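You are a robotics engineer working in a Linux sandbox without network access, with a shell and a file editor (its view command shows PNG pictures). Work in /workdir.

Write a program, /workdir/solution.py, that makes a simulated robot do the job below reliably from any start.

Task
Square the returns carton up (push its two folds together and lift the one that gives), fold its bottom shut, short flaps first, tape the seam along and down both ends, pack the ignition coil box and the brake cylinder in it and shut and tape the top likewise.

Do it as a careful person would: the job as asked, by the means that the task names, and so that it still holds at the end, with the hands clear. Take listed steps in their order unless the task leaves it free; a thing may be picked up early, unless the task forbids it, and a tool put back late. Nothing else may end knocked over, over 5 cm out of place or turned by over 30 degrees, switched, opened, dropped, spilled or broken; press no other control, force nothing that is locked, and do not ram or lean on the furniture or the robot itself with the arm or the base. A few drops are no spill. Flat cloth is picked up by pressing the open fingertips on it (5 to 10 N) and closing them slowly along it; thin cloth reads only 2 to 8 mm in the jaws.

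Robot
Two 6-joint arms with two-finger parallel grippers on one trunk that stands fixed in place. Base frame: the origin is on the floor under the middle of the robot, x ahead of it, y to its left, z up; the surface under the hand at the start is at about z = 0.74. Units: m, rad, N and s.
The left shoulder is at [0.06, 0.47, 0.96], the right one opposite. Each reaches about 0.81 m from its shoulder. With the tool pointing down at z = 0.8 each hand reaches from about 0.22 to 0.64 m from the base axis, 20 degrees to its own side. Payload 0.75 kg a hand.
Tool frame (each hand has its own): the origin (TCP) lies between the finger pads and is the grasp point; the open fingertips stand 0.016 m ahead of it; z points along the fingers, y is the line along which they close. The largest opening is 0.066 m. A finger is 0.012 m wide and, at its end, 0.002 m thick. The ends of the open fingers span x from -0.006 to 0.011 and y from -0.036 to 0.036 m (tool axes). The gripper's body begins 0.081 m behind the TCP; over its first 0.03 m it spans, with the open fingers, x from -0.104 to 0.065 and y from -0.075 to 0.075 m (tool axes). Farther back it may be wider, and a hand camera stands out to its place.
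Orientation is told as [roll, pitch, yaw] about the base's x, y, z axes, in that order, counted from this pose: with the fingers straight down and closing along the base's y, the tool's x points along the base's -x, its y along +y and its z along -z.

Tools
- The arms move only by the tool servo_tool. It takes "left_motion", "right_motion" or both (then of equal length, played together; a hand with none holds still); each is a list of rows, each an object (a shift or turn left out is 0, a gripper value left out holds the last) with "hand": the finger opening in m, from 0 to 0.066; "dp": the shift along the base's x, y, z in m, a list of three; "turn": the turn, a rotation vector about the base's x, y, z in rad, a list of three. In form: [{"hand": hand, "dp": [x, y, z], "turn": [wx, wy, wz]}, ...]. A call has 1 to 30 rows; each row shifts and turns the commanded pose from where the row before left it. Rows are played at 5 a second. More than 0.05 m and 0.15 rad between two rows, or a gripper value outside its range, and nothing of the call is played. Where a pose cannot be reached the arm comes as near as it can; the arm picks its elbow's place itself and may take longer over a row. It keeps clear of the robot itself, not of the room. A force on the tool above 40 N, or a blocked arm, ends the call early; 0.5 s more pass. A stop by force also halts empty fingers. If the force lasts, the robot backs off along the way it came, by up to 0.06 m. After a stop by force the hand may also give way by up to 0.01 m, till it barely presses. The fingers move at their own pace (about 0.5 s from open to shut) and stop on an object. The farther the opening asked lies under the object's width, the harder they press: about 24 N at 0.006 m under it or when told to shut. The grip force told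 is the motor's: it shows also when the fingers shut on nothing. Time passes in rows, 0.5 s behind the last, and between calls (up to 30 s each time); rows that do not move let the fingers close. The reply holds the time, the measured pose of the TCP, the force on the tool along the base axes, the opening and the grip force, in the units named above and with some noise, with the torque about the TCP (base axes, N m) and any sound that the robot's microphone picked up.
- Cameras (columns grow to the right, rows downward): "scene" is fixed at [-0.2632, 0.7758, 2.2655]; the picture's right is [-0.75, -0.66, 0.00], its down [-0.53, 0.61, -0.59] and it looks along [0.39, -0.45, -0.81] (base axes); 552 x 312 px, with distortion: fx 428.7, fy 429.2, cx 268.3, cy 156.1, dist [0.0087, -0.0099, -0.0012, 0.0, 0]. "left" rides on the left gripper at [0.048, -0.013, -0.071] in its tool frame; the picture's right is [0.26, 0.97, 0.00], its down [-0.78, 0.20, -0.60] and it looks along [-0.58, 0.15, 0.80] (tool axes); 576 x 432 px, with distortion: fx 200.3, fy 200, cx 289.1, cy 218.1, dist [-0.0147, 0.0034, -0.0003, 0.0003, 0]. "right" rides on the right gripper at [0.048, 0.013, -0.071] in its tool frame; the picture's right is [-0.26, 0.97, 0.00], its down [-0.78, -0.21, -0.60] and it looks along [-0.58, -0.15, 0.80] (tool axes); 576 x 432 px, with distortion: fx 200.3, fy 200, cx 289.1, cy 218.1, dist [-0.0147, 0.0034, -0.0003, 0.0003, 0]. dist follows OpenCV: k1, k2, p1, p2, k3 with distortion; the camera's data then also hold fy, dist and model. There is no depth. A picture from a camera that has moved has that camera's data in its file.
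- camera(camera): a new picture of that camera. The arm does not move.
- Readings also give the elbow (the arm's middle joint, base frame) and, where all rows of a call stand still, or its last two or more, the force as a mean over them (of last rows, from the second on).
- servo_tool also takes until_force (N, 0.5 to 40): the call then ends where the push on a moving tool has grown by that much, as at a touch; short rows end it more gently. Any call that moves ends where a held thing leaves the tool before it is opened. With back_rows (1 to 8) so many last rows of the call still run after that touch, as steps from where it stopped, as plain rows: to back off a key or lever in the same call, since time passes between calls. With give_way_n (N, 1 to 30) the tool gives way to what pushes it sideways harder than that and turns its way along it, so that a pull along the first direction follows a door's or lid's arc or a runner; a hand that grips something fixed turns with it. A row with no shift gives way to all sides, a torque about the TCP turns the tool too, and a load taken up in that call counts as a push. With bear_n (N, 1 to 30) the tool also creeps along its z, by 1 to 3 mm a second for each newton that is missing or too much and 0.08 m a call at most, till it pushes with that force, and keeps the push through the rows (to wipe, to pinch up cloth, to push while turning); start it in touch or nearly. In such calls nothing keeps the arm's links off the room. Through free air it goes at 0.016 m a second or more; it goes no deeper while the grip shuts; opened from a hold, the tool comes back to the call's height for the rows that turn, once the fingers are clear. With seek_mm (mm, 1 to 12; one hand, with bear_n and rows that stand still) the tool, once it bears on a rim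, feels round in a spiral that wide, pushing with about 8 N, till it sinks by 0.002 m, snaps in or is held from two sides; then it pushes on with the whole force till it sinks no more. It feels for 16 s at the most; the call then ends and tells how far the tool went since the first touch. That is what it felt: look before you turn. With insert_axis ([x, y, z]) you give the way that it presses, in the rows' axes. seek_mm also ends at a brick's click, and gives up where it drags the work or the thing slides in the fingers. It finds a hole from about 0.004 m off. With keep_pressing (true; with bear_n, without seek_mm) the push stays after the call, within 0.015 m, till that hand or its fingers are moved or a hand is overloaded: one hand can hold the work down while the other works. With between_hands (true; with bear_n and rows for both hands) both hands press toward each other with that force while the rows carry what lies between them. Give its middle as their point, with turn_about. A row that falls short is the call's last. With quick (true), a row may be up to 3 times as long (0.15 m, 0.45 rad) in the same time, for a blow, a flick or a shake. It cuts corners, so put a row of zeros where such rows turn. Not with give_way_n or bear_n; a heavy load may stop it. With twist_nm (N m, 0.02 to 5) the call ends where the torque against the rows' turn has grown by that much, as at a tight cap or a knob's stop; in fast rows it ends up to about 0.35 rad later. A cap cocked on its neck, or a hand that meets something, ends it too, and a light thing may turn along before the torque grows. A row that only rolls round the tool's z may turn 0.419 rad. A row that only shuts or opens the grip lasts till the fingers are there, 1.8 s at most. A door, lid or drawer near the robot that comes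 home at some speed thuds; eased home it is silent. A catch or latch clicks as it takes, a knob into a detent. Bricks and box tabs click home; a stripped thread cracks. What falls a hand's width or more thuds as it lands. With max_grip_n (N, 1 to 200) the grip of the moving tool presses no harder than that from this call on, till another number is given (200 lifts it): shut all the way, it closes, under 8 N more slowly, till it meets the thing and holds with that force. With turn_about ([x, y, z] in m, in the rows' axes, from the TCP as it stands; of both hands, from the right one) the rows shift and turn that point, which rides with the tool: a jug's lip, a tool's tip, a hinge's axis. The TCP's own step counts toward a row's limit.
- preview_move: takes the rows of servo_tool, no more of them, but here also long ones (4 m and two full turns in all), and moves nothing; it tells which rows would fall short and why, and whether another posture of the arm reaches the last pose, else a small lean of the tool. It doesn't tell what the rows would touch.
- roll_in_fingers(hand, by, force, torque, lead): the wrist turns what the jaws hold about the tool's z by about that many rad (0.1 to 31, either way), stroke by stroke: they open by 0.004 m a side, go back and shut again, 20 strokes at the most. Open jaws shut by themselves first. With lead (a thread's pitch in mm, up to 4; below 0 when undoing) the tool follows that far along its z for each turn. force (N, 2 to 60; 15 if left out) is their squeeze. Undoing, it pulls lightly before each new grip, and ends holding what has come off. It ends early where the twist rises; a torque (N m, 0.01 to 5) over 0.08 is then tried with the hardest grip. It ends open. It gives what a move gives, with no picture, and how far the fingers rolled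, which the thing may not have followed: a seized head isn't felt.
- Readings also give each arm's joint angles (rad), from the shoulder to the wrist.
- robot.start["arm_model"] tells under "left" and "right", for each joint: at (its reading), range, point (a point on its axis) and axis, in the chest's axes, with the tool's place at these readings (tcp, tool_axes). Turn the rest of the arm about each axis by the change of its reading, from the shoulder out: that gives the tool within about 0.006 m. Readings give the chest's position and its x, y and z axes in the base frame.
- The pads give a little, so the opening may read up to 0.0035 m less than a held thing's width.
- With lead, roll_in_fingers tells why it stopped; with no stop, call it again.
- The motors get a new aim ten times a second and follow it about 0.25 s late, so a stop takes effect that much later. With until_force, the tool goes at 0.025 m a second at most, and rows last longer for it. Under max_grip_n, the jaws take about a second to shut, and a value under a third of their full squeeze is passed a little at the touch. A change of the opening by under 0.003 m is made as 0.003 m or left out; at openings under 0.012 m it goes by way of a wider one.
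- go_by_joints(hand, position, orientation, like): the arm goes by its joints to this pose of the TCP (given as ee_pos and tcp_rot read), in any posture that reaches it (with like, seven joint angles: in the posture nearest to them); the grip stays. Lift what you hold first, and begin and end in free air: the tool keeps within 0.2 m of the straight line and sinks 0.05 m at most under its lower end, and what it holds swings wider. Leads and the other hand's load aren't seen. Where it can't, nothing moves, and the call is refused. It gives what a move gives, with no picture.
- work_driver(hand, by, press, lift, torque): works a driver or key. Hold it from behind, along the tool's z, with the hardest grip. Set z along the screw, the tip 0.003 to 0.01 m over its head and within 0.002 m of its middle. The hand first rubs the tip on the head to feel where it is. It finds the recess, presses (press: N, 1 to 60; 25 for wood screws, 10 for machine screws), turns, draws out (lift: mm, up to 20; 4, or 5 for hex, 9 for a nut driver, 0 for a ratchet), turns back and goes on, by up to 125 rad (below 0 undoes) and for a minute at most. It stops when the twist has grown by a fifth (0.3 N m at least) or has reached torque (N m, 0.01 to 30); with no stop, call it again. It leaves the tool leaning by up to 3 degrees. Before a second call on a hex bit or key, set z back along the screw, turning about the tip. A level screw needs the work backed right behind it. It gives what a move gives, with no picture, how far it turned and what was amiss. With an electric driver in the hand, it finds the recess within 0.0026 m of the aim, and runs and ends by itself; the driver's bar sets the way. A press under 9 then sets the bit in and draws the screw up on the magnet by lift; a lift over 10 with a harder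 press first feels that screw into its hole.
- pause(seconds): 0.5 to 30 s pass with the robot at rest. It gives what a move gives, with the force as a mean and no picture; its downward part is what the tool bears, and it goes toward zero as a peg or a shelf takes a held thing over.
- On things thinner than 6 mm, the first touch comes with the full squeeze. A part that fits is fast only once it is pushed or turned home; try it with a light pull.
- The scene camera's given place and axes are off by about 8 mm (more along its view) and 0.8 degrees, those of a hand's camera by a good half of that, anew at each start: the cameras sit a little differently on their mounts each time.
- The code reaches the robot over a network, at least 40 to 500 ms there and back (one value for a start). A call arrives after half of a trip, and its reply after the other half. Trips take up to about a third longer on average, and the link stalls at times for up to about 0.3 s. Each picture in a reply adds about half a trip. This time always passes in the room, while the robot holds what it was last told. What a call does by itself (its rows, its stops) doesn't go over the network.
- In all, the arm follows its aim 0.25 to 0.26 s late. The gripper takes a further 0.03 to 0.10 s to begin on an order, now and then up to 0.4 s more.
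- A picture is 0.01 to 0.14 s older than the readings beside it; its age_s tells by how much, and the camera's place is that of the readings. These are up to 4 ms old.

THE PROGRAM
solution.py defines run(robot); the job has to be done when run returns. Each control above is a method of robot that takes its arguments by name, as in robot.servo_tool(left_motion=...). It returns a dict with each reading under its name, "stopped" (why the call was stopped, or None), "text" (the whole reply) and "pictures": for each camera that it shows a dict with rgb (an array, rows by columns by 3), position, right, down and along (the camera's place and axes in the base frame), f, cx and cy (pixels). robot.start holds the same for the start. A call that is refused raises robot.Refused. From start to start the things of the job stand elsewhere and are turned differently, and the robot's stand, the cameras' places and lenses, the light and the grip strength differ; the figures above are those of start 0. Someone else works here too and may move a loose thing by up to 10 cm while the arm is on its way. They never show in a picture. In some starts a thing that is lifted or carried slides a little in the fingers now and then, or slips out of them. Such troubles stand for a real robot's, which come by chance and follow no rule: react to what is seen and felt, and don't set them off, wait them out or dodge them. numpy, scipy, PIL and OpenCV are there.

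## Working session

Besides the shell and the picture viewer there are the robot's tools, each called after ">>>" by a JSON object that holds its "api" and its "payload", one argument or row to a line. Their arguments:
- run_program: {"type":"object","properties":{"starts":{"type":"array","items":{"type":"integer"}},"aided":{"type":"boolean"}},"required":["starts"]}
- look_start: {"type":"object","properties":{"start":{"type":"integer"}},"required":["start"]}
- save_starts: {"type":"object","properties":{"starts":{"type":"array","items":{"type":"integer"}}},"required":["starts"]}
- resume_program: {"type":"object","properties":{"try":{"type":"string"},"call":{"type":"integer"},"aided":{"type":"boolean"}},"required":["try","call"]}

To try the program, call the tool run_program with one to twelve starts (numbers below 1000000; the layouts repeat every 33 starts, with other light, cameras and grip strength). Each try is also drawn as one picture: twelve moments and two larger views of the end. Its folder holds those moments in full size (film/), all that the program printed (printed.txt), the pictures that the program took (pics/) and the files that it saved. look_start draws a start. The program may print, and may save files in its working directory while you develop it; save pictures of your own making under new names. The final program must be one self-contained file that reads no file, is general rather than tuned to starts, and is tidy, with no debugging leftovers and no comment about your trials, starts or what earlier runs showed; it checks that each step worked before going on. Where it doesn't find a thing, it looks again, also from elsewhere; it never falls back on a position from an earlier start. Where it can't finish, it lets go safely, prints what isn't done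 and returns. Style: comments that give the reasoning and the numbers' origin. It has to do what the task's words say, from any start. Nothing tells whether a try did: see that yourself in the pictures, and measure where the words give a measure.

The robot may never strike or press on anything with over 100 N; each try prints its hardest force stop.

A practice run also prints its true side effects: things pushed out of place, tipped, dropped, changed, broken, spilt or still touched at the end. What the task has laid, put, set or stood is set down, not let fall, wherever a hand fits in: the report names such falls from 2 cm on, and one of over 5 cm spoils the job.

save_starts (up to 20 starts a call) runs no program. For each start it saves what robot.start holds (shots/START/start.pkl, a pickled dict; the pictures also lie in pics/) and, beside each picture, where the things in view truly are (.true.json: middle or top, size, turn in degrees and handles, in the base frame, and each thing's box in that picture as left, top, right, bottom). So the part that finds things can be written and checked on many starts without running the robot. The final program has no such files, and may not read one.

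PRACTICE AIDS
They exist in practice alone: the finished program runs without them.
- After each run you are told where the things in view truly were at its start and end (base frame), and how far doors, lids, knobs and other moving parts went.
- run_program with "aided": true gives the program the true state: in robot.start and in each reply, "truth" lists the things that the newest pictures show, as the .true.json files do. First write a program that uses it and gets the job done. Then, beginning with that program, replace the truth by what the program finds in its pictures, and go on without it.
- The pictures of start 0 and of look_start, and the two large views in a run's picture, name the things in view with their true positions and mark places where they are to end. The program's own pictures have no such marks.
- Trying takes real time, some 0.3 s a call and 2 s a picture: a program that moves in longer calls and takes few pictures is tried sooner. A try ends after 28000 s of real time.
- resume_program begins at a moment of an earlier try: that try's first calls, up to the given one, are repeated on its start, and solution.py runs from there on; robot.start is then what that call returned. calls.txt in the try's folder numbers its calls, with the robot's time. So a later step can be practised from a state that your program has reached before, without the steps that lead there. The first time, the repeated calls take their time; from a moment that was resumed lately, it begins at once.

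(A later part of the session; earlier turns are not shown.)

```bash
cd /workdir; cat src/p7_gun.py
```

```text
# ---------------------------------------------------------------------------------------------- the tape gun

def held(grasp):
    """The gun's frame in the tool's axes. It pivots about the line of the jaws (0: along the fingers), may lie
    shifted along its x and z, and has about 6 degrees of swing either way between the fingers."""
    pivot, x, z, swing = grasp
    R = about(Y, pivot) @ frame(-X, Z) @ about(Z, swing)
    return -R @ V(x, 0, z), R


# Only with the gun pivoted this far does the arm reach both end walls.
PIVOT = 43

# Ways of the roller's middle: y and z from the middle of the top, the slope of the handle, the push in y and z, and
# the swing that this push gives the gun. The roller touches the top at z = 0.014 and the end walls at y = 0.136;
# tape sticks from about 5 N on. The push is taken off before each corner, or the roller would jump there.
TACK = [(-.075, .03, 72, 0, 0, 0), (-.075, .014, 72, 0, -9, 0), (-.12, .014, 72, -2, -9, 3), (-.137, .01, 72, 0, 0, 0),
        (-.136, -.012, 72, 3, 0, 0), (-.136, -.02, 72, 3, -3, 0)]
UP_LEFT_WALL = [(.136, -.04, 95, -6, 0, 8), (.136, -.022, 94, -6, 2, 8), (.136, -.005, 92, -6, 2, 8)]
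HARDER = V(0, 0, 0, -1.5, 0, 1)
# The handle sinks on the way, since the blade would else meet the right edge and cut too soon.
ALONG_SEAM = [(.136, -.002, 88, -3, 2, 2), (.133, .01, 85, -3, 0, 2), (.122, .017, 80, -3, -2, 2),
              (.1, .014, 76, -3, -9, 4), (.03, .014, 70, -3, -9, 5), (-.04, .014, 62, -3, -9, 6),
              (-.09, .014, 48, -3, -8, 6), (-.119, .014, 38, -3, -6, 7), (-.12, .015, 37, -2, -1, 1),
              (-.136, .018, 36, -1, 0, 0), (-.146, .006, 35, 0, 0, 0), (-.143, -.011, 35, 0, 0, 0)]
DOWN_RIGHT_WALL = [(-.137, -.011, 35, 5, 0, 0), (-.137, -.011, 35, 8, 0, -3), (-.137, -.011, 35, 10, 0, -6),
                   (-.137, -.03, 35, 10, -3, -6), (-.137, -.05, 35, 10, -3, -6)]


class Gun(Flaps):

    tilt = PIVOT + 27

    def set_grasp(self, grasp):
        self.grasp, (p, R) = grasp, held(grasp)
        balls = V((-.04, 0, 0, .022), (.05, 0, 0, .03), (*ROLL, .058), (.19, -.015, 0, .035), (*ROLLER, .028))
        self.load[RIGHT] = np.c_[p + balls[:, :3] @ R.T, balls[:, 3]]
        self.nose[RIGHT], self.burden[RIGHT] = p + R @ ROLLER, (4.5 * Z, p + R @ V(.11, .01, 0))

    def see_grasp(self):
        """Measures how the gun sits, in its hand's own picture and in one taken by the other hand."""
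        def solids(grasp):
            return placed(chain(self.pose(RIGHT), held(grasp)), GUN)

        self.travel(RIGHT, self.gun_at(-.075, .12, 72))
        p, R = chain(self.pose(RIGHT), held(self.grasp))
        views = [self.picture(RIGHT), self.look(LEFT, p + R @ ROLL, 80, 35, .25)]
        views[0].hidden, views[1].hidden = [], self.hiding(LEFT, loads=False)
        match = Match(views, self.gun.colours, 2)
        grasp, _ = match.best(solids, self.grasp, V(6, .01, .006, 4), V(24, 0, 0, 0))
        LOG('  see_grasp', np.round(grasp * V(1, 1e3, 1e3, 1), 1), round(match.covered(solids(grasp)).mean(), 2)); self.guntell()
        if match.covered(solids(grasp)).mean() < .3:
            raise Trouble('the tape gun does not sit in the hand as it should')
        self.set_grasp(grasp * V(1, 1, 1, 0))

    def see_gun(self):
        self.see_thing(RIGHT, self.gun, [GUN_AREA, (V(.5, -.4, 0), (.3, .45, 180))], rolls=(0, 180))

    def take_gun(self):
        """Takes the handle from behind and above."""
        self.park(LEFT)
        self.see_gun()
        if self.gun_place is None:
            self.gun_place = self.gun.spot
        grasp = V(-65 if self.gun.roll == 0 else 65, .008, 0, 0)
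        pose = chain(self.gun.pose(), inverse(held(grasp)))
        self.travel(RIGHT, shifted(pose, Z * .09), .05)
        self.to({RIGHT: shifted(pose, Z * .045)}, .015, free=True)
        self.still_there(RIGHT, self.gun)
        self.settle([RIGHT])
        self.to({RIGHT: pose}, .01, free=True)
        self.grip({RIGHT: 0}, 5)
        if not .015 < self.width(RIGHT) < .027:  # the handle is 22 mm thick
            self.grip({RIGHT: .05})
            raise Trouble('the tape gun is not between the fingers')
        self.holding.add(RIGHT)
        del self.things[self.gun.name]
        self.by({RIGHT: Z * .12}, .012)
        self.set_grasp(V(-10, *grasp[1:]))

    def hang_gun(self):
        """Leans the hand back, which undoes the pivoting."""
        self.through({RIGHT: [(V(.42, -.6, 1.13), about(Y, -lean) @ DOWN) for lean in (self.grasp[0], -20)]}, .012)
        self.set_grasp(V(10, 0, 0, 0))

    def tilt_gun(self):
        """The gun's weight pivots it in the jaws till it hangs within about 27 degrees of straight down."""
        def pose(angle):
            return V(.5, -.58, np.interp(angle, (25, 40, 70, 90), (1.06, 1.08, 1.22, 1.3))), about(Y, -angle) @ DOWN

        self.to({RIGHT: pose(25)}, .012)
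        for angle in np.linspace(25, self.tilt, 4)[1:]:
            self.to({RIGHT: pose(angle)}, .012)
        self.hold([RIGHT], 5)
        self.set_grasp(V(PIVOT, 0, -.008, 0))
        self.to({RIGHT: (V(.45, -.5, 1.15), about(Y, -PIVOT) @ DOWN)}, .012)

    def way_home(self):
        """Poses that lay the gun down: its front is drawn back over the table, 2 cm for each cm that the hand sinks,
        so that it cannot jam. Only once it lies flatter than 45 degrees does the hand rise upright."""
        shift = np.clip(.52 - norm(self.gun_place[:2] - self.arm[RIGHT].shoulder[:2]), -.14, .04)
        places = (shift + .1, .33, 55), (shift + .1, .275, 55), (shift - .06, .19, 55), (shift / 2 - .03, .115, 44), (.004, .037, 25)
        return [chain(on_table(*self.gun_place), (V(x, 0, z), about(Y, -lean) @ DOWN)) for x, z, lean in places]

    def put_gun_back(self):
        self.hang_gun()
        self.through({RIGHT: self.way_home()[:2]}, .012, free=True)
        self.through({RIGHT: self.way_home()[2:]}, .008, push={RIGHT: 0 * Z})
        self.burden[RIGHT] = 0 * Z, 0 * Z
        self.settle([RIGHT], .003)
        self.guntell('down')
        self.by({RIGHT: -.008 * Z}, .004)
        self.let_go(RIGHT)
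        self.grip({RIGHT: .05}, 4)
        self.by({RIGHT: Z * .09}, .015, free=True)
        self.gun.spot, self.gun.roll = self.gun_place, 0
        self.things[self.gun.name] = self.gun.box()

    def gun_at(self, y, z, slope, swing=0):
        """The tool's pose with the roller's middle here over the seam, and the handle rising at this slope."""
        R = frame(X, heading(90, -slope))
        grasp = self.grasp + V(0, 0, 0, swing)
        return chain(chain(self.top(), (V(0, y, z) - R @ ROLLER, R)), inverse(held(grasp)))

    def roll(self, rows, until=None):
        """Takes the roller along the rows, or till that sound: tape rips off the roll and snaps when it parts.
        After a mishap the tape is torn off while the left hand still holds the carton down."""
        for y, z, slope, sideways, upward, swing in rows:
            self.heard = ''
            try:
                self.to({RIGHT: self.gun_at(y, z, slope, swing)}, .005, push={RIGHT: self.top()[1] @ V(0, sideways, upward)})
            except Trouble:
                self.press({LEFT: -15 * Z})
                self.fly((1.2 * y, z + .01, slope), (1.2 * y, .04, np.clip(slope, 60, 80)), (-.21, .08, 65))
                raise
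            self.tell([RIGHT], 'roll %g %g %g %g %g %g' % (y, z, slope, sideways, upward, swing)); self.guntell()
            if until and until in self.heard:
                return True

    def fly(self, *places):
        self.through({RIGHT: [self.gun_at(*place) for place in places]}, .015, free=True)

    def lift_left(self):
        self.press({LEFT: -2 * Z})
        self.by({LEFT: V(0, .015, .06)}, .01, free=True)

    def tack(self):
        """A short piece of tape keeps the flaps shut, so that the left hand can leave the seam."""
        self.hold_flaps()
        self.fly((-.075, .04, 72))
        self.roll(TACK, until='snap')
        self.fly((-.16, 0, 72), (-.17, .08, 72))
        self.lift_left()

    def tape_seam(self):
        """One strip from 5 cm down the left wall over the top to 5 cm down the right wall, where the handle is
        raised till the blade cuts."""
        self.anchor()
        self.fly((.1, .06, 76), (.16, .035, 80), (.16, -.04, 93))
        self.roll([(.138, -.04, 95, -3, 0, 2)])
        for more in np.arange(4)[:, None] * HARDER:
            if self.roll(UP_LEFT_WALL[:1] + more, until='rip'):
                break
        else:
            raise Trouble('the tape does not stick')
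        self.roll([*(UP_LEFT_WALL[1:] + more), *ALONG_SEAM, *DOWN_RIGHT_WALL])
        self.roll([(-.137, -.05, slope, 9, 0, -6) for slope in (48, 55, 62)], until='snap')
        self.fly((-.15, -.05, 55), (-.19, -.02, 60), (-.21, .08, 65))
        self.lift_left()

    def reach_to_spare(self, spot, grasp=V(PIVOT, 0, -.008, 0)):
        """For taping the carton at this spot, and for carrying it there and away."""
        trial = copy.copy(self)
        trial.carton, trial.grasp = copy.deepcopy(self.carton), grasp
        trial.carton.state[[0, 1, 3]] = spot
        poses = [(RIGHT, trial.gun_at(*row[:3], row[5])) for row in [*(UP_LEFT_WALL + HARDER), *ALONG_SEAM, *DOWN_RIGHT_WALL][::2]]
        poses += [(RIGHT, trial.gun_at(.16, -.04, 93)), (LEFT, trial.on_seam(.08)), (LEFT, trial.on_near_flap(.04))]
        for out in (0, .05):
            poses += end_holds(trial.carton.pose()[0], spot[2], 0, 12, out).items()
        return min(self.arm[h].spare(pose) for h, pose in poses)

    def taping_spot(self):
        """The spot on the table and before the leaflet that leaves the arms the most reach to spare."""
        def score(spot):
            points = outline_points((*on_table(*spot), V(EDGE, END, 0)))
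            free = box_distance(points, stack([self.things['leaflet'], PLATFORM])).min()
            return min(self.reach_to_spare(spot), free, points[:, 0].min() + .02 - self.table.near_edge())

        spots = itertools.product(np.arange(.32, .41, .015), np.arange(-.21, -.15, .01), range(3, 19, 3))
        return max(map(np.array, spots), key=score)

    def tape_gaps(self):
        """The stretches with two neighbouring points where no picture shows tape on both sides of the middle. Tape
        is yellower than the board beside it, but not where it glares, hence the many directions."""
        p, R = self.top()
        stretches = {'along the seam': (Z, [(0, y, .002) for y in np.linspace(-.115, .115, 24)])}
        for h, side in SIDE.items():
            stretches[f'down the {h} end'] = side * Y, [(0, side * END, -z) for z in (.012, .02, .028, .036)]
        taped = {name: np.zeros((2, len(points)), bool) for name, (_, points) in stretches.items()}
        for (turned, elevation, y), h in itertools.product(((95, 35, .1), (110, 65, .04), (40, 62, 0), (60, 40, .08)), SIDE):
            view = self.look(h, p + R @ Y * y * SIDE[h], 180 - turned * SIDE[h], elevation, .3)
            self.park(h)
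            for name, (normal, points) in stretches.items():
                across = p + (V(*points) + V(-.05, -.008, .008, .05)[:, None, None] * X) @ R.T
                yellow, shown = view.at(view.yellow, across), view.at(view.gains(cardboard, 1), across) != 0
                if unit(view.pose[0] - across[1].mean(0)) @ R @ normal > .25:
                    taped[name] |= shown[1:3] & shown[::3] & (yellow[1:3] - yellow[::3] > .2)
            LOG('  tape', *(''.join('.:#'[int(b)] for b in t.sum(0)) for t in taped.values()))
            gaps = [name for name, found in taped.items() if not (found[:, 1:] | found[:, :-1]).all()]
            if not gaps:
                break
        return gaps
```

```bash
cd /workdir; cat src/p9_job.py src/p8_parts.py
```

```text
# ---------------------------------------------------------------------------------------------- the job

class Job(Parts):
    """Each step looks at its work and either finds it done (True) or does the next thing to it."""

    def persist(self, step, *arguments, tries=5):
        why = 'it does not come out right'
        for _ in range(tries):
            try:
                if step(*arguments):
                    return
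            except Trouble as trouble:
                why = trouble
                LOG('!! TROUBLE', step.__name__, trouble)
                self.retreat()
        raise Trouble(why)

    def get_bearings(self, leans):
        self.find_flat_carton(next(leans))
        self.survey(self.calibrate())
        return True

    def middle_spot(self):
        """Where both arms reach all of the standing carton alike."""
        return V(max(.335, self.table.near_edge() + .1), 0, 0)

    def clear_table(self, part):
        """Gets the part out of the way of the flat carton and of the left hand, which takes the carton low down."""
        self.see_thing(LEFT, part, [PARTS_AREA])
        flats = [(*carton.pose(), V(.16, .235, .1)) for carton in (self.carton, Carton(*self.flat_spot()))]
        lane = block((0, -1, 0), (self.middle_spot()[0] + .115, .35, 1))
        if box_distance(outline_points(part.box()), stack([lane, flats[1]])).min() > -.008:
            return True
        self.move_aside(part, stack([lane, *flats]))

    def square_up(self, heights):
        fold = self.see_carton(*(self.carton.but(fold=angle) for angle in (2, 25, 48, 70, 88, 105))).state[4]
        if fold > 80:
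            return True
        if fold > 12:
            return self.overfold()
        self.carton.state[4], spot = 2, self.flat_spot()
        if self.stands_at(spot, .018):
            self.open_flat(next(heights))
        else:
            self.drag_flat(spot)

    def stand_up(self, shut):
        """Stands the carton with an open end up. The bottom's flaps are those that faced the robot at the start."""
        spot = self.carton.state[[0, 1, 3]]
        c = self.see_carton(self.carton, *(Carton(*spot, standing, 90, *ends) for standing in (True, False)
                                           for ends in {(shut, 0), (0, shut)}))
        if c.standing and c.state[9:].max() < 45:
            return True
        self.carry(self.middle_spot(), -180 if c.standing else 90)

    def long_flaps(self, *angles):
        c = self.see_carton(self.carton, *(self.carton.but(long=angle) for angle in angles))
        return c.state[[9 + FAR, 9 + NEAR]]

    def crease_flaps(self):
        """Long flaps that stay upright have jammed on the short ones, which are then folded anew."""
        angles = self.long_flaps(-27, 0, 25, 40, 54)
        if angles.min() > 46:
            return True
        if not self.stands_at(self.middle_spot(), .035):
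            return self.carry(self.middle_spot())
        if angles.max() < 15:
            self.fold_short_flaps()
            if self.see_carton(self.carton, self.carton.but(short=0)).state[[9 + R_END, 9 + L_END]].min() < 75:
                return False
        self.fold_long_flaps()

    def spread_flaps(self):
        return self.long_flaps(0, -14, -27).max() < -16 or self.fold_long_flaps(-1)

    def pack(self, part, y, limit):
        """The parts lie crosswise near the middle, where the short flaps swing past them."""
        p, R = self.see_carton().pose()
        if self.see_packed(part):
            if abs((part.pose()[0] - p) @ R[:, 1]) + abs(part.pose()[1][:, 0] @ R[:, 1]) * part.bounds[2][0] < limit:
                return True
        else:
            self.see_thing(LEFT, part, [PARTS_AREA])
        plan = self.plan(part, [(0, V(*(p + R @ V(x, y, 0))[:2], self.carton.state[3])) for x in (-.013, .013)])
        if plan:
            self.move_part(part, *plan)
        elif self.in_carton(part.spot):
            return True
        else:
            self.move_aside(part, stack([(p, R, V(.17, .17, .2))]))

    def place_for_taping(self):
        now, spot = self.see_carton().state[[0, 1, 3]], self.taping_spot()
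        return self.stands_at(spot, .03) and self.reach_to_spare(now) > self.reach_to_spare(spot) / 2 or self.carry(spot)

    def lay_strip(self):
        if RIGHT not in self.holding:
            self.take_gun()
            self.tilt_gun()
        self.see_grasp()
        if self.reach_to_spare(self.carton.state[[0, 1, 3]], self.grasp) < 0:
            self.tilt = np.clip(self.tilt + PIVOT - self.grasp[0], 55, 90)
            self.hang_gun()
            return self.tilt_gun()
        if self.long_flaps(54, 90).min() < 80:
            return self.tack()
        self.tape_seam()
        return True

    def return_gun(self):
        if RIGHT not in self.holding:
            self.see_gun()
            if self.gun.roll == 0 and norm((self.gun.spot - self.gun_place) * V(1, 1, .002)) < .04:
                return True
            self.take_gun()
            self.tilt_gun()
        self.park(LEFT)
        self.put_gun_back()

    def seal(self):
        """Shuts and tapes the end that is up."""
        if RIGHT in self.holding:
            self.persist(self.return_gun)
        if self.carton.state[9:].min() > 80 and self.long_flaps(54, 90).min() > 80:
            if not self.tape_gaps():
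                return True
        else:
            self.persist(self.crease_flaps, tries=6)
        self.persist(self.place_for_taping)
        self.persist(self.lay_strip, tries=7)
        self.persist(self.return_gun)

    def steps(self):
        """What is to be done, the step that does it, its arguments, and how often it may look and act."""
        return [('finding the things', self.get_bearings, [itertools.cycle((0, -15, 15))], 3),
                ('making room beside the carton', self.clear_table, [self.coil], 7),
                ('making room beside the carton', self.clear_table, [self.brake], 7),
                ('squaring the carton', self.square_up, [itertools.cycle((.0084, .0074, .0094))], 12),
                ('standing it bottom up', self.stand_up, [0], 4),
                ('shutting and taping the bottom', self.seal, [], 4),
                ('turning it upright', self.stand_up, [90], 5),
                ('spreading the top flaps', self.spread_flaps, [], 4),
                ('packing the brake cylinder', self.pack, [self.brake, -.043, .056], 8),
                ('packing the ignition coil box', self.pack, [self.coil, .014, .023], 8),
                ('shutting and taping the top', self.seal, [], 4)]

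    def work(self, first=0):
        steps = self.steps()
        for i, (name, step, arguments, tries) in list(enumerate(steps))[first:]:
            self.stage(i, name)
            try:
                self.persist(step, *arguments, tries=tries)
            except Trouble as trouble:
                print(f'Stopped, since {trouble}. Not done:', ', '.join(dict.fromkeys(entry[0] for entry in steps[i:])))
                break
        self.stage(len(steps), 'end')
        with contextlib.suppress(Trouble):
            if RIGHT in self.holding:
                self.put_gun_back()
            self.park(*SIDE)


# ---------------------------------------------------------------------------------------------- the two parts

# The height of the middle, how far beyond it the fingertips go, how far the hand may lean across the part, the
# opening, the part's width and the grip. 12 N bears the coil box and spares its thin card.
HOLDS = {'ignition coil box': (.028, 0, (0,), OPEN, .05, 12), 'brake cylinder': (.019, .006, (0, -10, 10, -20, 20), .05, .033, 20)}
FLOOR = .006  # the carton's bottom is one or two boards thick


class Parts(Gun):

    def grasps(self, part):
        """Poses of the hand in the part's frame, each with a cost for being far from upright."""
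        height, depth, leans, *_ = HOLDS[part.name]
        return [(1e-4 * (abs(tilt) + 2 * abs(lean)),
                 tip_at((Z * height, about(Z, half) @ about(X, lean)), -depth * Z, about(Y, tilt) @ DOWN))
                for half in (0, 180) for tilt in (0, -15, 15, -30, 30, -45, 45, -58, 58) for lean in leans]

    def in_carton(self, spot):
        p, R = self.carton.pose()
        return self.carton.standing and (abs((spot[:2] - p[:2]) @ R[:2, :2]) < V(SHORT, LONG) / 2).all()

    def way_down(self, part, spot, grasp, room):
        """How much room the hand and the part have on their best straight way to this spot, and its two ends.
        Into the carton it begins above the flaps, which reach 0.19 m high."""
        inside, opening = self.in_carton(spot), HOLDS[part.name][3]
        end = shifted(chain(on_table(*spot), grasp), Z * FLOOR * inside)
        body, best = outline_points(chain(on_table(*spot), part.bounds[:2]) + part.bounds[2:]), (-1, None, None)
        for rise in [V(0, y, .215) for y in (0, .03, .06)] if inside else [.04 * Z - .05 * end[1][:, 2]]:
            shifts = np.linspace(0 * Z, rise, 7 if inside else 3)
            qs = [self.arm[LEFT].joints(shifted(end, shift)) for shift in shifts]
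            if all(q is not None for q in qs) and self.gap(LEFT, qs[0], opening, stack([TABLE_TOP])) > 0:
                gap = min(*(self.gap(LEFT, q, opening, room) for q in qs), .025,
                          box_distance((body + shifts[:, None]).reshape(-1, 3), room).min())
                if gap > best[0]:
                    best = gap, shifted(end, rise), end
        return best

    def plan(self, part, goals):
        """The ways down to the part and to the best of the goals (cost, spot) with one and the same grasp, or None."""
        boards = [b for b in zip(*self.carton.boards()) if b[0][2] > TABLE + .02 or not self.carton.standing]
        others = [box for name, box in self.things.items() if name != part.name and not self.in_carton(box[0])]
        room = stack([*DECK, *boards, *others])
        picks = [(cost, grasp, self.way_down(part, part.spot, grasp, room)) for cost, grasp in self.grasps(part)]
        best, found = -1, None
        for (price, spot), (cost, grasp, pick) in itertools.product(sorted(goals, key=lambda goal: goal[0]), picks):
            if pick[0] > .002 and pick[0] - price - cost > best:
                place = self.way_down(part, spot, grasp, room)
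                score = min(pick[0], place[0]) - price - cost
                if place[0] > .002 and score > best:
                    best, found = score, (grasp, pick[1:], place[1:], spot)
        LOG('  plan', part.name, part.spot, found and (found[3], round(best, 4), np.round(found[0][1][:, 2], 2)))
        return found

    def free_spots(self, part, keep_out):
        """Goals on the table, clear of the boxes in keep_out. Up to 0.53 m out an upright hand can take the part."""
        others = stack([box for name, box in self.things.items() if name != part.name] + [PLATFORM])
        goals = []
        for spot in itertools.product(np.arange(.26, .73, .02), np.arange(.08, .56, .02), range(0, 180, 30)):
            reach = norm(self.arm[LEFT].shoulder[:2] - spot[:2])
            if .28 < reach < .68:
                middle, axes, half = part.box(spot)
                points = outline_points((middle, axes, half))
                if (self.table.top[self.table.index(outline_points((middle, axes, half + .01)))].all()
                        and box_distance(points, keep_out).min() > 0 and box_distance(points, others).min() > .035):
                    goals.append((.1 * max(reach - .53, 0) + .02 * (.56 - spot[1]), V(*spot)))
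        return goals

    def move_part(self, part, grasp, pick, place, spot):
        *_, opening, width, force = HOLDS[part.name]
        self.park(RIGHT)
        self.travel(LEFT, pick[0], opening)
        self.still_there(LEFT, part)
        self.settle([LEFT])
        self.to({LEFT: pick[1]}, .01, free=True)
        self.grip({LEFT: 0}, 8, max_grip_n=force)
        self.hold([LEFT], 1, max_grip_n=force)
        if not width - .008 < self.width(LEFT) < width + .008:
            self.grip({LEFT: opening}, max_grip_n=200)
            self.to({LEFT: pick[0]}, .015, free=True)
            raise Trouble(f'the {part.name} is not between the fingers')
        (p, R), (middle, _, half) = inverse(grasp), part.bounds
        self.load[LEFT] = V(*[(*p + R @ (middle + X * x * half[0]), norm(half[1:])) for x in (-.6, 0, .6)])
        self.holding.add(LEFT)
        self.way_back = part, pick
        del self.things[part.name]
        self.to({LEFT: pick[0]}, .012, free=True)
        self.set_down(part, place)
        part.spot = spot

    def set_down(self, part, way):
        """Lowers the part till it bears, which may be early if it has slid in the fingers."""
        self.travel(LEFT, way[0])
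        self.to({LEFT: between(*way, 1 - .02 / (way[0][0] - way[1][0])[2])}, .012, free=True)
        self.to({LEFT: shifted(way[1], Z * .014)}, .004, free=True)
        self.settle([LEFT])
        self.touch([LEFT], reach=.03)
        self.let_go(LEFT)
        self.grip({LEFT: min(OPEN, self.width(LEFT) + .012)}, 4, max_grip_n=200)
        self.to({LEFT: way[0]}, .015, free=True)

    def retreat(self):
        """A part that is still in the hand goes back to where it was taken."""
        super().retreat()
        if LEFT in self.holding:
            with contextlib.suppress(Trouble):
                self.set_down(*self.way_back)

    def swing_round(self, part):
        """Far out the hand reaches only by pointing along the part. So one that lies crosswise is pushed at its
        farther end, which turns it about a point 25 mm beyond its middle."""
        p, R = part.pose()
        outward = unit((p - self.arm[LEFT].shoulder) * V(1, 1, 0))
        along, across = (R[:, i] * np.sign(R[:, i] @ outward) for i in (0, 1))
        pivot, sense, half = p - .025 * along, np.sign(np.cross(along, across)[2]), part.bounds[2]
        lever = (.025 + half[0] - .014) * along - (half[1] + .003) * across + .02 * Z
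        end, way = min(np.degrees(math.acos(min(along @ outward, 1))) - 15, 55), []
        for point in [pivot + lever - .025 * across] + [pivot + about(Z, sense * a) @ lever for a in np.linspace(0, end, 6)]:
            poses = [backed((point, frame(outward - Z * math.tan(rad(slope)), -Z)), TIP) for slope in range(65, 29, -3)]
            way += [pose for pose in poses for q in [self.arm[LEFT].joints(pose)] if q is not None and q[2] > .65][:1]
        if end < 10 or len(way) < 4:
            raise Trouble(f'the {part.name} is out of reach')
        self.travel(LEFT, shifted(backed(way[0], .03), .03 * Z), 0)
        self.still_there(LEFT, part)
        self.through({LEFT: way}, .006, free=True)
        self.to({LEFT: shifted(backed(way[-1], .03), .04 * Z)}, .012, free=True)

    def move_aside(self, part, keep_out):
        plan = self.plan(part, self.free_spots(part, keep_out))
        if plan:
            self.move_part(part, *plan)
        else:
            self.swing_round(part)

    def see_packed(self, part):
        """Whether it lies in the carton; if so, it has its spot there."""
        seen, p = copy.copy(part), self.carton.pose()[0]
        seen.height, views = FLOOR, [self.look(h, V(*p[:2], TABLE), 90 * SIDE[h], 80, .36) for h in (RIGHT, LEFT)]
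        others = [box for name, box in self.things.items() if name != part.name]
        quality = seen.locate(views, V(*p[:2], 0), (.07, .1, 90), self.table, others)
        LOG('  see_packed', part.name, seen.spot, round(quality, 2))
        if quality > .3:
            part.spot, self.things[part.name] = seen.spot, seen.box()
        return quality > .3
```

```bash
cd /workdir; cat src/p4_place.py src/p3_things.py
```

```text
# ---------------------------------------------------------------------------------------------- moving and looking

PARK = {h: (V(.35, .42 * side, 1.09), DOWN) for h, side in SIDE.items()}

# Middles and spans (x, y, yaw) of the table beside the carton, within the arms' reach.
PARTS_AREA, GUN_AREA = (V(.52, .25, 0), (.28, .23, 90)), (V(.48, -.66, 0), (.23, .2, 60))


class Workplace(Hands):
    """Knows what stands around, finds clear ways through it, and takes pictures."""

    def __init__(self, robot):
        super().__init__(robot)
        self.carton, self.table, self.gun_place, self.casts = None, None, None, {}
        self.gun = Thing('tape gun', .029, GUN)
        self.coil, self.brake = Thing('ignition coil box', 0, COIL_BOX), Thing('brake cylinder', 0, BRAKE_CYLINDER)
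        self.load = {h: np.zeros((0, 4)) for h in SIDE}  # balls that fill what a hand holds, in the tool's axes
        # Boxes by name. Till it is seen, the leaflet is taken to stand as near as leaves room for the flat carton.
        self.things = leaflet_boxes((.45, -.15, 0), .4)

    def room(self, carton=True):
        boxes = [TABLE_TOP, *DECK, *self.things.values()]
        return stack(boxes + (list(zip(*self.carton.boards())) if carton and self.carton else []))

    def balls(self, h, q, width=None):
        middles, radii = self.arm[h].balls(q, self.width(h) if width is None else width)
        p, R = self.arm[h].true(q)
        return np.vstack([middles, p + self.load[h][:, :3] @ R.T]), np.r_[radii, self.load[h][:, 3]]

    def gap(self, h, q, width, room):
        middles, radii = self.arm[h].balls(q, width)
        return (box_distance(middles, room).min(1) - radii).min()

    def clearance(self, h, width=None, carton=True):
        """A function that tells how far the arm at joint angles q is from the room and from the other arm."""
        other = LEFT if h == RIGHT else RIGHT
        room, (others, sizes) = self.room(carton), self.balls(other, self.joints(other))

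        def gap(q):
            middles, radii = self.balls(h, q, width)
            apart = (norm(middles[:, None] - others, axis=2) - sizes).min(1) - .01
            return (np.minimum(box_distance(middles, room).min(1), apart) - radii).min()
        return gap

    def travel(self, h, pose, width=None, margin=.025):
        """Goes to the pose by the joints, by way of up to two raised poses if the direct way is not clear."""
        arm, gap = self.arm[h], self.clearance(h, None if width is None else max(width, self.width(h)))
        start, goal = self.q[h], arm.joints(pose)
        if goal is None:
            raise Trouble(f'the {h} hand cannot reach {np.round(pose[0], 2)}')
        ends = [(arm.true(q)[0], gap(q)) for q in (start, goal)]

        def clear(a, b):  # near an end the way may be as tight as the end itself
            return all(gap(q) > min(margin, *(g - .003 + .2 * norm(arm.true(q)[0] - p) for p, g in ends))
                       for q in self.sweep(h, a, b))

        def raised(pose):
            poses = [shifted(backed(pose, back), Z * up + Y * SIDE[h] * out)
                     for back, up, out in itertools.product((0, .06), (0, .06, .13, .22), (0, .12))]
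            return [q for q in map(arm.joints, poses[1:] + [PARK[h]]) if q is not None and gap(q) > margin]

        ways = [[start, goal]]
        if not clear(start, goal):
            firsts = [start] + [q for q in raised(self.aim[h]) if clear(start, q)]
            lasts = [goal] + [q for q in raised(pose) if clear(q, goal)]
            park = arm.joints(PARK[h])
            ways = [[start, a, *c, b, goal] for a in firsts for b in lasts for c in ([], [park])]
            ways.sort(key=lambda way: norm(np.diff(way, axis=0) * V(2, 2, 2, 1, 1, .5), axis=1).sum())
        for way in ways:
            if all(clear(a, b) for a, b in zip(way[1:-2], way[2:-1])):
                path = [q for a, b in zip(way, way[1:]) if a is not b for q in self.sweep(h, a, b)]
                return self.play({h: [arm.true(q) for q in path + [goal]]},
                                 grip=None if width is None else {h: width}, free=True)
        raise Trouble(f'no clear way for the {h} hand to {np.round(pose[0], 2)}')

    def park(self, *hands):
        for h in hands:
            if norm(self.aim[h][0] - PARK[h][0]) > .01:
                self.travel(h, PARK[h], 0)

    def let_go(self, h):
        self.holding.discard(h)
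        self.load[h], self.nose[h], self.burden[h] = np.zeros((0, 4)), Z * TIP, (0 * Z, 0 * Z)

    def retreat(self):
        """After a mishap: takes the pushes off and draws the hands back and up, as far as they can go."""
        for h in SIDE:
            if self.width(h) < .01:
                self.let_go(h)
            with contextlib.suppress(Trouble):
                self.to({h: self.pose(h)}, .01, push={h: 0 * Z})
        for h in SIDE:
            for back, up in ((0, .12), (0, .06)) if h in self.holding else ((.03, .1), (.07, .04), (.04, 0)):
                with contextlib.suppress(Trouble):
                    self.to({h: shifted(backed(self.aim[h], back), Z * up)}, .015, free=True)
                    break
        for h in [h for h in SIDE if h not in self.holding]:
            with contextlib.suppress(Trouble):
                self.park(h)

    def hiding(self, camera, loads=True):
        """Boxes that hold the parts of the arms that the camera may see."""
        boxes = []
        for h, arm in self.arm.items():
            q, (p, R), spare = self.joints(h), self.pose(h), .001 if h == camera else .008
            parts = [((0, s * (self.width(h) / 2 + half[1] - .003), z), half) for s in (1, -1) for z, half in (
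                (.008, (.011, .005, .01)), (-.01, (.017, .009, .01)), (-.03, (.025, .013, .011)), (-.06, (.03, .016, .02)))]
            parts += [(ball[:3], [.85 * ball[3]] * 3) for ball in self.load[h] if loads]
            if h != camera:
                parts += [((0, 0, -.096), (.024, .077, .017)), ((-.02, 0, -.15), (.085, .035, .075))]
                _, _, elbow, wrist = arm.links(q)
                boxes += [((a + b) / 2, frame(b - a, V(.1, .2, 1)), V(.05, .05, norm(b - a) / 2 + .04))
                          for a, b in ((elbow, wrist), (arm.shoulder, elbow))]
            boxes += [(p + R @ V(*middle), R, V(*half) + spare) for middle, half in parts]
        return boxes

    def picture(self, camera):
        view = View(self.call('camera', camera=camera)['pictures'][camera], self.casts.get(camera))
        view.hidden, self.casts[camera] = self.hiding(camera), view.cast
        if camera in SIDE:
            view.hand, view.q = camera, self.joints(camera)
            p, R = self.arm[camera].told(view.q)
            view.mount = R.T @ (view.pose[0] - p), R.T @ view.pose[1]
            view.pose = self.arm[camera].camera(view.q, view.mount)
        return view

    def viewpoints(self, h, target, distances, elevations, azimuths=range(0, 360, 30)):
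        """Joint angles, clear of everything, that put the target in the half of the picture that the fingers
        leave free: that is 5 degrees off the tool's axis, seen from the camera."""
        gap, out = self.clearance(h, 0), []
        for distance, elevation, azimuth, roll in itertools.product(distances, elevations, azimuths, range(0, 360, 40)):
            R = frame(-heading(azimuth, elevation), heading(azimuth + 90, 0)) @ about(Z, roll) @ about(Y, 5)
            q = self.arm[h].joints((target + distance * heading(azimuth, elevation) - R @ V(.048, 0, -.071), R))
            if q is not None and q[4] > .3 and .6 < q[2] < 2.6 and q[1] > -.8 and abs(q[5]) < 2.7 and abs(q[3]) < 1.8 and gap(q) > .04:
                out.append(q)
        return out

    def look(self, h, target, azimuth, elevation, distance):
        """A picture from about this direction."""
        choice = self.viewpoints(h, target, (distance, distance + .08), (elevation - 10, elevation, elevation + 12),
                                 azimuth + V(-50, -25, 0, 25, 50))
        choice = choice or self.viewpoints(h, target, (distance, distance + .15), (35, 50, 65))
        wish = target + distance * heading(azimuth, elevation)

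        def cost(q):
            p, R = self.arm[h].true(q)
            return 10 * norm(p + R @ V(.048, 0, -.071) - wish) + .3 * norm(q - self.q[h]) + abs(R[2, 1])

        for q in sorted(choice, key=cost)[:4]:
            with contextlib.suppress(Trouble):
                self.travel(h, self.arm[h].true(q), 0)
                return self.picture(h)
        raise Trouble(f'the {h} hand cannot look at {np.round(target, 2)}')

    def locate(self, thing, views, near, span, **options):
        others = [*DECK, *self.things.values(), *zip(*self.carton.boards())]
        return thing.locate(views, near, span, self.table, others, **options)

    def find(self, h, thing, near, span, distance, **options):
        """Two pictures from above, and more from other sides while those do not show the thing."""
        self.things.pop(thing.name, None)
        views, toward = [], np.degrees(math.atan2(*(self.arm[h].shoulder[:2] - near[:2])[::-1]))
        for azimuths in ((-45, 45), (-100, 100)):
            views += [self.look(h, on_table(*near)[0], toward + azimuth, 62, distance) for azimuth in azimuths]
            quality = self.locate(thing, views, near, span, **options)
            LOG('  find', thing.name, thing.spot, round(quality, 2))
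            if quality > .4:
                self.things[thing.name] = thing.box()
                return True
        thing.spot = None
        return False

    def see_thing(self, h, thing, areas, **options):
        """Measures it from near by: where it was last seen, else wherever it shows in one of the areas."""
        for area in [None, *areas]:
            if area:
                self.find(h, thing, *area, .42, **options)
            if thing.spot is not None and self.find(h, thing, thing.spot, (.1, .1, 30), .26, **options):
                return
        raise Trouble(f'the {thing.name} is not found')

    def still_there(self, h, thing):
        """A last look from just above it, as someone may have moved it meanwhile."""
        others = [box for name, box in self.things.items() if name != thing.name]
        view = self.picture(h)
        gains = Match([view], thing.colours, 2, others).covered(placed(thing.pose(), thing.solids))
        quality = gains.sum() / (abs(gains).sum() + 50)
        LOG('  still there', thing.name, round(quality, 2), round(abs(gains).sum()))
        if quality < .3 and abs(gains).sum() > 100:
            raise Trouble(f'the {thing.name} has been moved')

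    def find_flat_carton(self, lean):
        """Looks from above in three ways, with the arms out of the fixed camera's way."""
        self.park(*SIDE)
        views = [self.picture('scene'), self.picture(LEFT)]
        for place, pitch in ((V(.3, -.17, 1.13), 0), (V(.33, -.2, 1.13), -22)):
            self.travel(RIGHT, (place, about(X, lean) @ about(Y, pitch) @ DOWN))
            views.append(self.picture(RIGHT))
        self.carton = Carton(.38, -.2, 0)
        self.carton.search(Match(views, [cardboard], 4, DECK), (.2, .25, 40))

    def calibrate(self):
        """Finds each arm's errors from ten pictures of the flat carton, taken in postures as unlike as can be.
        That brings the hands from 2 to 6 degrees off to within about 2 mm. Gives the pictures."""
        views = []
        for h in (RIGHT, LEFT):
            choice = np.array(self.viewpoints(h, self.carton.pose()[0], (.27, .35, .46), (48, 62, 78)))
            choice, weights = choice[[self.arm[h].true(q)[0][2] > .9 for q in choice]], V(1.5, 1.5, 1.5, 1.5, 1.5, .7)
            chosen = [choice[norm(choice - self.q[h], axis=1).argmin()]]
            while len(chosen) < 10:
                chosen.append(choice[norm((choice[:, None] - chosen) * weights, axis=2).min(1).argmax()])
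            while chosen:
                q = chosen.pop(int(np.argmin(norm(chosen - self.q[h], axis=1))))
                self.travel(h, self.arm[h].true(q))
                views.append(self.picture(h))
            self.park(h)

        def scene(x):
            state, errors = self.carton.state.copy(), dict(zip(SIDE, x[3:].reshape(2, -1)))
            state[[0, 1, 3]] = x[:3]
            return self.carton.boards(state), [self.arm[v.hand].camera(v.q, v.mount, errors[v.hand]) for v in views]

        x, hits = track(views, scene, np.r_[self.carton.state[[0, 1, 3]], np.zeros(36)],
                           np.r_[.03, .03, 6, Arm.SPREAD, Arm.SPREAD], (36, 28, 20, 14, 8, 5, 3, 3))
        LOG('calib', [(int(h.sum()), len(h)) for h in hits], x[:3], *np.round(x[3:].reshape(2, -1) * 1000).astype(int))
        if sum(h.sum() < .5 * len(h) for h in hits) > 1:
            raise Trouble('the flat carton is not found')
        self.carton.state[[0, 1, 3]] = x[:3]
        for h, error in zip(SIDE, x[3:].reshape(2, -1)):
            self.arm[h].error = error
            self.aim[h] = self.arm[h].true(self.q[h])
        for view in views:
            view.pose = self.arm[view.hand].camera(view.q, view.mount)
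        return views

    def survey(self, views):
        """Maps the table, and finds the leaflet and where things lie that the hands must keep clear of."""
        views = views + [self.look(h, V(x, y, TABLE), azimuth, 58, .42) for h, x, y, azimuth in (
            (LEFT, .35, .25, 110), (LEFT, .5, .3, 200), (LEFT, .65, .2, 160), (RIGHT, .55, -.35, 215),
            (RIGHT, .45, -.65, 90), (RIGHT, .6, -.65, 170))]
        self.table = TableMap(views)
        self.things = leaflet_boxes(self.table.leaflet())
        for h, thing, area in ((RIGHT, self.gun, GUN_AREA), (LEFT, self.coil, PARTS_AREA), (LEFT, self.brake, PARTS_AREA)):
            quality = self.locate(thing, views, *area)
            LOG('  survey', thing.name, thing.spot, round(quality, 2))
            if quality < .4 and not self.find(h, thing, *area, .42):
                raise Trouble(f'the {thing.name} is not found')
            self.things[thing.name] = thing.box()
        self.park(*SIDE)


# ---------------------------------------------------------------------------------------------- the other things

CELL = .005


def green(view):
    return np.minimum((-.16 - view.red) / .08, (view.yellow + .05) / .1)


def red(view):
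    return np.minimum((view.red - .4) / .15, (.55 - view.yellow) / .15)


def orange(view):
    return np.minimum(view.red / .2, (view.yellow - .55) / .2)


def blue(view):
    return (-.15 - view.yellow) / .15


def grey(view):
    return np.minimum(-np.maximum(green(view), blue(view)), (.4 - view.red - view.yellow) / .1)


def rounded(low, high, radius):
    """Points round a box with rounded edges."""
    ball = [unit(V(*d)) for d in itertools.product((-1, 0, 1), repeat=3) if any(d)]
    return (corners(block(V(*low) + radius, V(*high) - radius))[:, None] + radius * np.array(ball)).reshape(-1, 3)


def cylinder(start, end, radius):
    R = frame(V(*end) - start, V(.1, .2, .3))
    return np.array([V(*p) + radius * R @ heading(a, 0) for p in (start, end) for a in range(0, 360, 15)])


def placed(pose, solids):
    return [(pose[0] + points @ pose[1].T, colour) for points, colour in solids]


def on_table(x, y, yaw, height=0.):
    return V(x, y, TABLE + height), about(Z, yaw)


class Thing:
    """Lies at its spot (x, y, yaw), perhaps upside down. Its solids are told in its own frame, which is that high
    above the table."""

    def __init__(self, name, height, solids):
        self.name, self.height, self.solids, self.spot, self.roll = name, height, solids, None, 0
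        self.colours = list(dict.fromkeys(colour for _, colour in solids if colour))
        points = np.vstack([points for points, _ in solids])
        self.bounds = block(points.min(0), points.max(0))

    def pose(self, spot=None):
        return chain(on_table(*(self.spot if spot is None else spot), self.height), (0 * Z, about(X, self.roll)))

    def box(self, spot=None):
        return *chain(self.pose(spot), self.bounds[:2]), self.bounds[2]

    def plan(self, yaw):
        """Its coloured parts from above, in the cells of the table's map."""
        shape = np.zeros((81, 81), np.float32)
        for points, colour in placed(self.pose((0, 0, yaw)), self.solids):
            if colour:
                cv2.fillConvexPoly(shape, cv2.convexHull(np.int32(points[:, 1::-1] / CELL + 40.5)), 1)
        return shape

    def locate(self, views, near, span, table, others=(), rolls=(0,)):
        """Finds it within span of that spot: roughly in a plan of where the views agree on its colours, then in
        the four views that show it largest. Gives how well its colours show there, from -1 to 1."""
        def solids(spot):
            return placed(self.pose(spot), self.solids)

        match, level = Match(views, self.colours, 1, others), table.points + Z * (self.height + self.bounds[0][2])
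        votes = np.array([view.at(np.max(gains, 0), level) for view, gains in zip(views, match.gains)])
        plan = np.where(table.top, votes.sum(0) / (abs(votes).sum(0) + 1), -.3)
        outside, found = (abs(table.points[..., :2] - near[:2]) > span[:2]).any(-1), []
        for self.roll in rolls:
            yaws = near[2] + np.arange(-span[2], span[2] + 1, 10)
            scores = np.array([cv2.filter2D(plan, -1, self.plan(yaw)) - 1e6 * outside for yaw in yaws])
            k, i, j = np.unravel_index(scores.argmax(), scores.shape)
            spot = V(*table.points[i, j, :2], yaws[k])
            sizes = [abs(Match([view], self.colours, 4, others).covered(solids(spot))).sum() for view in views]
            match = Match([views[i] for i in np.argsort(sizes)[-4:]], self.colours, 1, others)
            spot, _ = match.best(solids, spot, V(.008, .008, 10), V(.008, .008, 10))
            gains = [match.covered([(points, c if c is colour else None) for points, c in solids(spot)])
                     for colour in self.colours]
            found.append((sum(g.sum() for g in gains), min(g.sum() / (abs(g).sum() + 200) for g in gains), self.roll, spot))
        _, quality, self.roll, self.spot = max(found)
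        return quality


# The shapes are measured in pictures. The tape gun's frame: x along the handle to the front, y toward the roll, z
# along the roll's axis, away from the side plate on which the gun lies.
ROLL, ROLLER = V(.131, .027, 0), V(.234, -.033, 0)
GUN = [(rounded((-.06, -.011, -.018), (.06, .011, .018), .007), red),
       (cylinder(ROLL - .024 * Z, ROLL + .026 * Z, .053), orange),
       (cylinder(ROLL + .026 * Z, ROLL + .027 * Z, .036), red),
       (cylinder(ROLLER - .026 * Z, ROLLER + .026 * Z, .012), None),
       (corners(block((.054, -.014, -.029), (.1, .04, -.026))), None),
       (V(*[(*corner, z) for corner in ((.1, -.014), (.1, .04), (.14, .04), (.24, -.02), (.24, -.04))
            for z in (-.029, -.026)]), None)]
COIL_BOX = [(corners(block((-.055, -.025, 0), (.055, .025, .055))), blue),
            (corners(block((-.04, -.013, .055), (.04, .013, .056))), None)]  # its white label
BRAKE_CYLINDER = [(np.vstack([cylinder((-x, 0, .019), (x, 0, .019), r) for x, r in ((.029, .0165), (.038, .011))]), grey),
                  (cylinder((-.046, 0, .019), (.046, 0, .019), .005), grey),
                  (corners(block((-.02, -.019, 0), (.02, .019, .005))), grey),
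                  (cylinder((0, 0, .035), (0, 0, .046), .005), None)]  # barrel, pins, foot and brass nipple


class TableMap:
    """In each cell: 1 where bare table was seen, -1 where only other things were, 0 where nothing was. The top is
    the convex hull of the table, less 15 mm for its side faces, which are green too."""

    def __init__(self, views):
        self.points = V(.1, -1.05, TABLE) + CELL * np.stack([*np.indices((180, 330)), np.zeros((180, 330))], -1)
        votes = np.array([view.at(view.gains(green, 1, DECK), self.points) for view in views])
        yes, no = (votes > .5).sum(0), (votes < -.5).sum(0)
        self.cells, square = np.where(yes >= 2, 1, -1 * (no >= 2)), np.ones((7, 7))
        sure = cv2.morphologyEx(np.uint8((yes >= 2) & (yes > no)), cv2.MORPH_OPEN, square)
        self.top = cv2.erode(cv2.fillConvexPoly(0 * sure, cv2.convexHull(cv2.findNonZero(sure)), 1), square) > 0

    def index(self, points):
        cell = np.clip(np.round((points - self.points[0, 0])[..., :2] / CELL), 0, V(*self.top.shape) - 1)
        return tuple(np.moveaxis(cell.astype(int), -1, 0))

    def near_edge(self):
        return self.points[(self.top[:, 130:230].mean(1) > .5).argmax(), 0, 0]

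    def leaflet(self):
        """Its foot is a line 0.42 m long with table before it and beside it. It leans back by 35 degrees."""
        around = np.mgrid[-.025:.05:.01, -.245:.25:.01, :1].reshape(3, -1).T
        signs = np.where((around[:, 0] > 0) & (abs(around[:, 1]) < .21), -1, 1)
        spot = V(.62, -.15, 0)
        for span, step in ((V(.2, .25, 30), V(.01, .025, 5)), (V(.012, .025, 5), V(.003, .005, 1))):
            xs, ys, yaws = (np.arange(*ends) for ends in zip(spot - span, spot + span + 1e-6, step))
            places = V(*itertools.product(xs, ys, [0]))
            scores = [self.cells[self.index(places[:, None] + around @ about(Z, yaw).T)] @ signs - 200 * places[:, 0]
                      for yaw in yaws]
            i, j = np.unravel_index(np.argmax(scores), np.shape(scores))
            spot = V(*places[j, :2], yaws[i])
        LOG('  leaflet foot', spot, np.max(scores) + 200 * spot[0])
        return spot


def outline_points(box):
    """Points all over a box, close enough together to tell its distance from another."""
    return box[0] + (V(*itertools.product((-1, -.5, 0, .5, 1), (-1, 0, 1), (-1, 1))) * box[2]) @ box[1].T


def leaflet_boxes(foot, half_width=.21):
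    """The leaning sheet, and the plate that it stands on, with 15 mm to spare all round."""
    return {'leaflet': (*chain(on_table(*foot), (V(.097, 0, .131), about(Y, 35))), V(.004, half_width, .162)),
            'plate': (*chain(on_table(*foot), (.1 * X, np.eye(3))), V(.11, half_width + .015, .003))}
```

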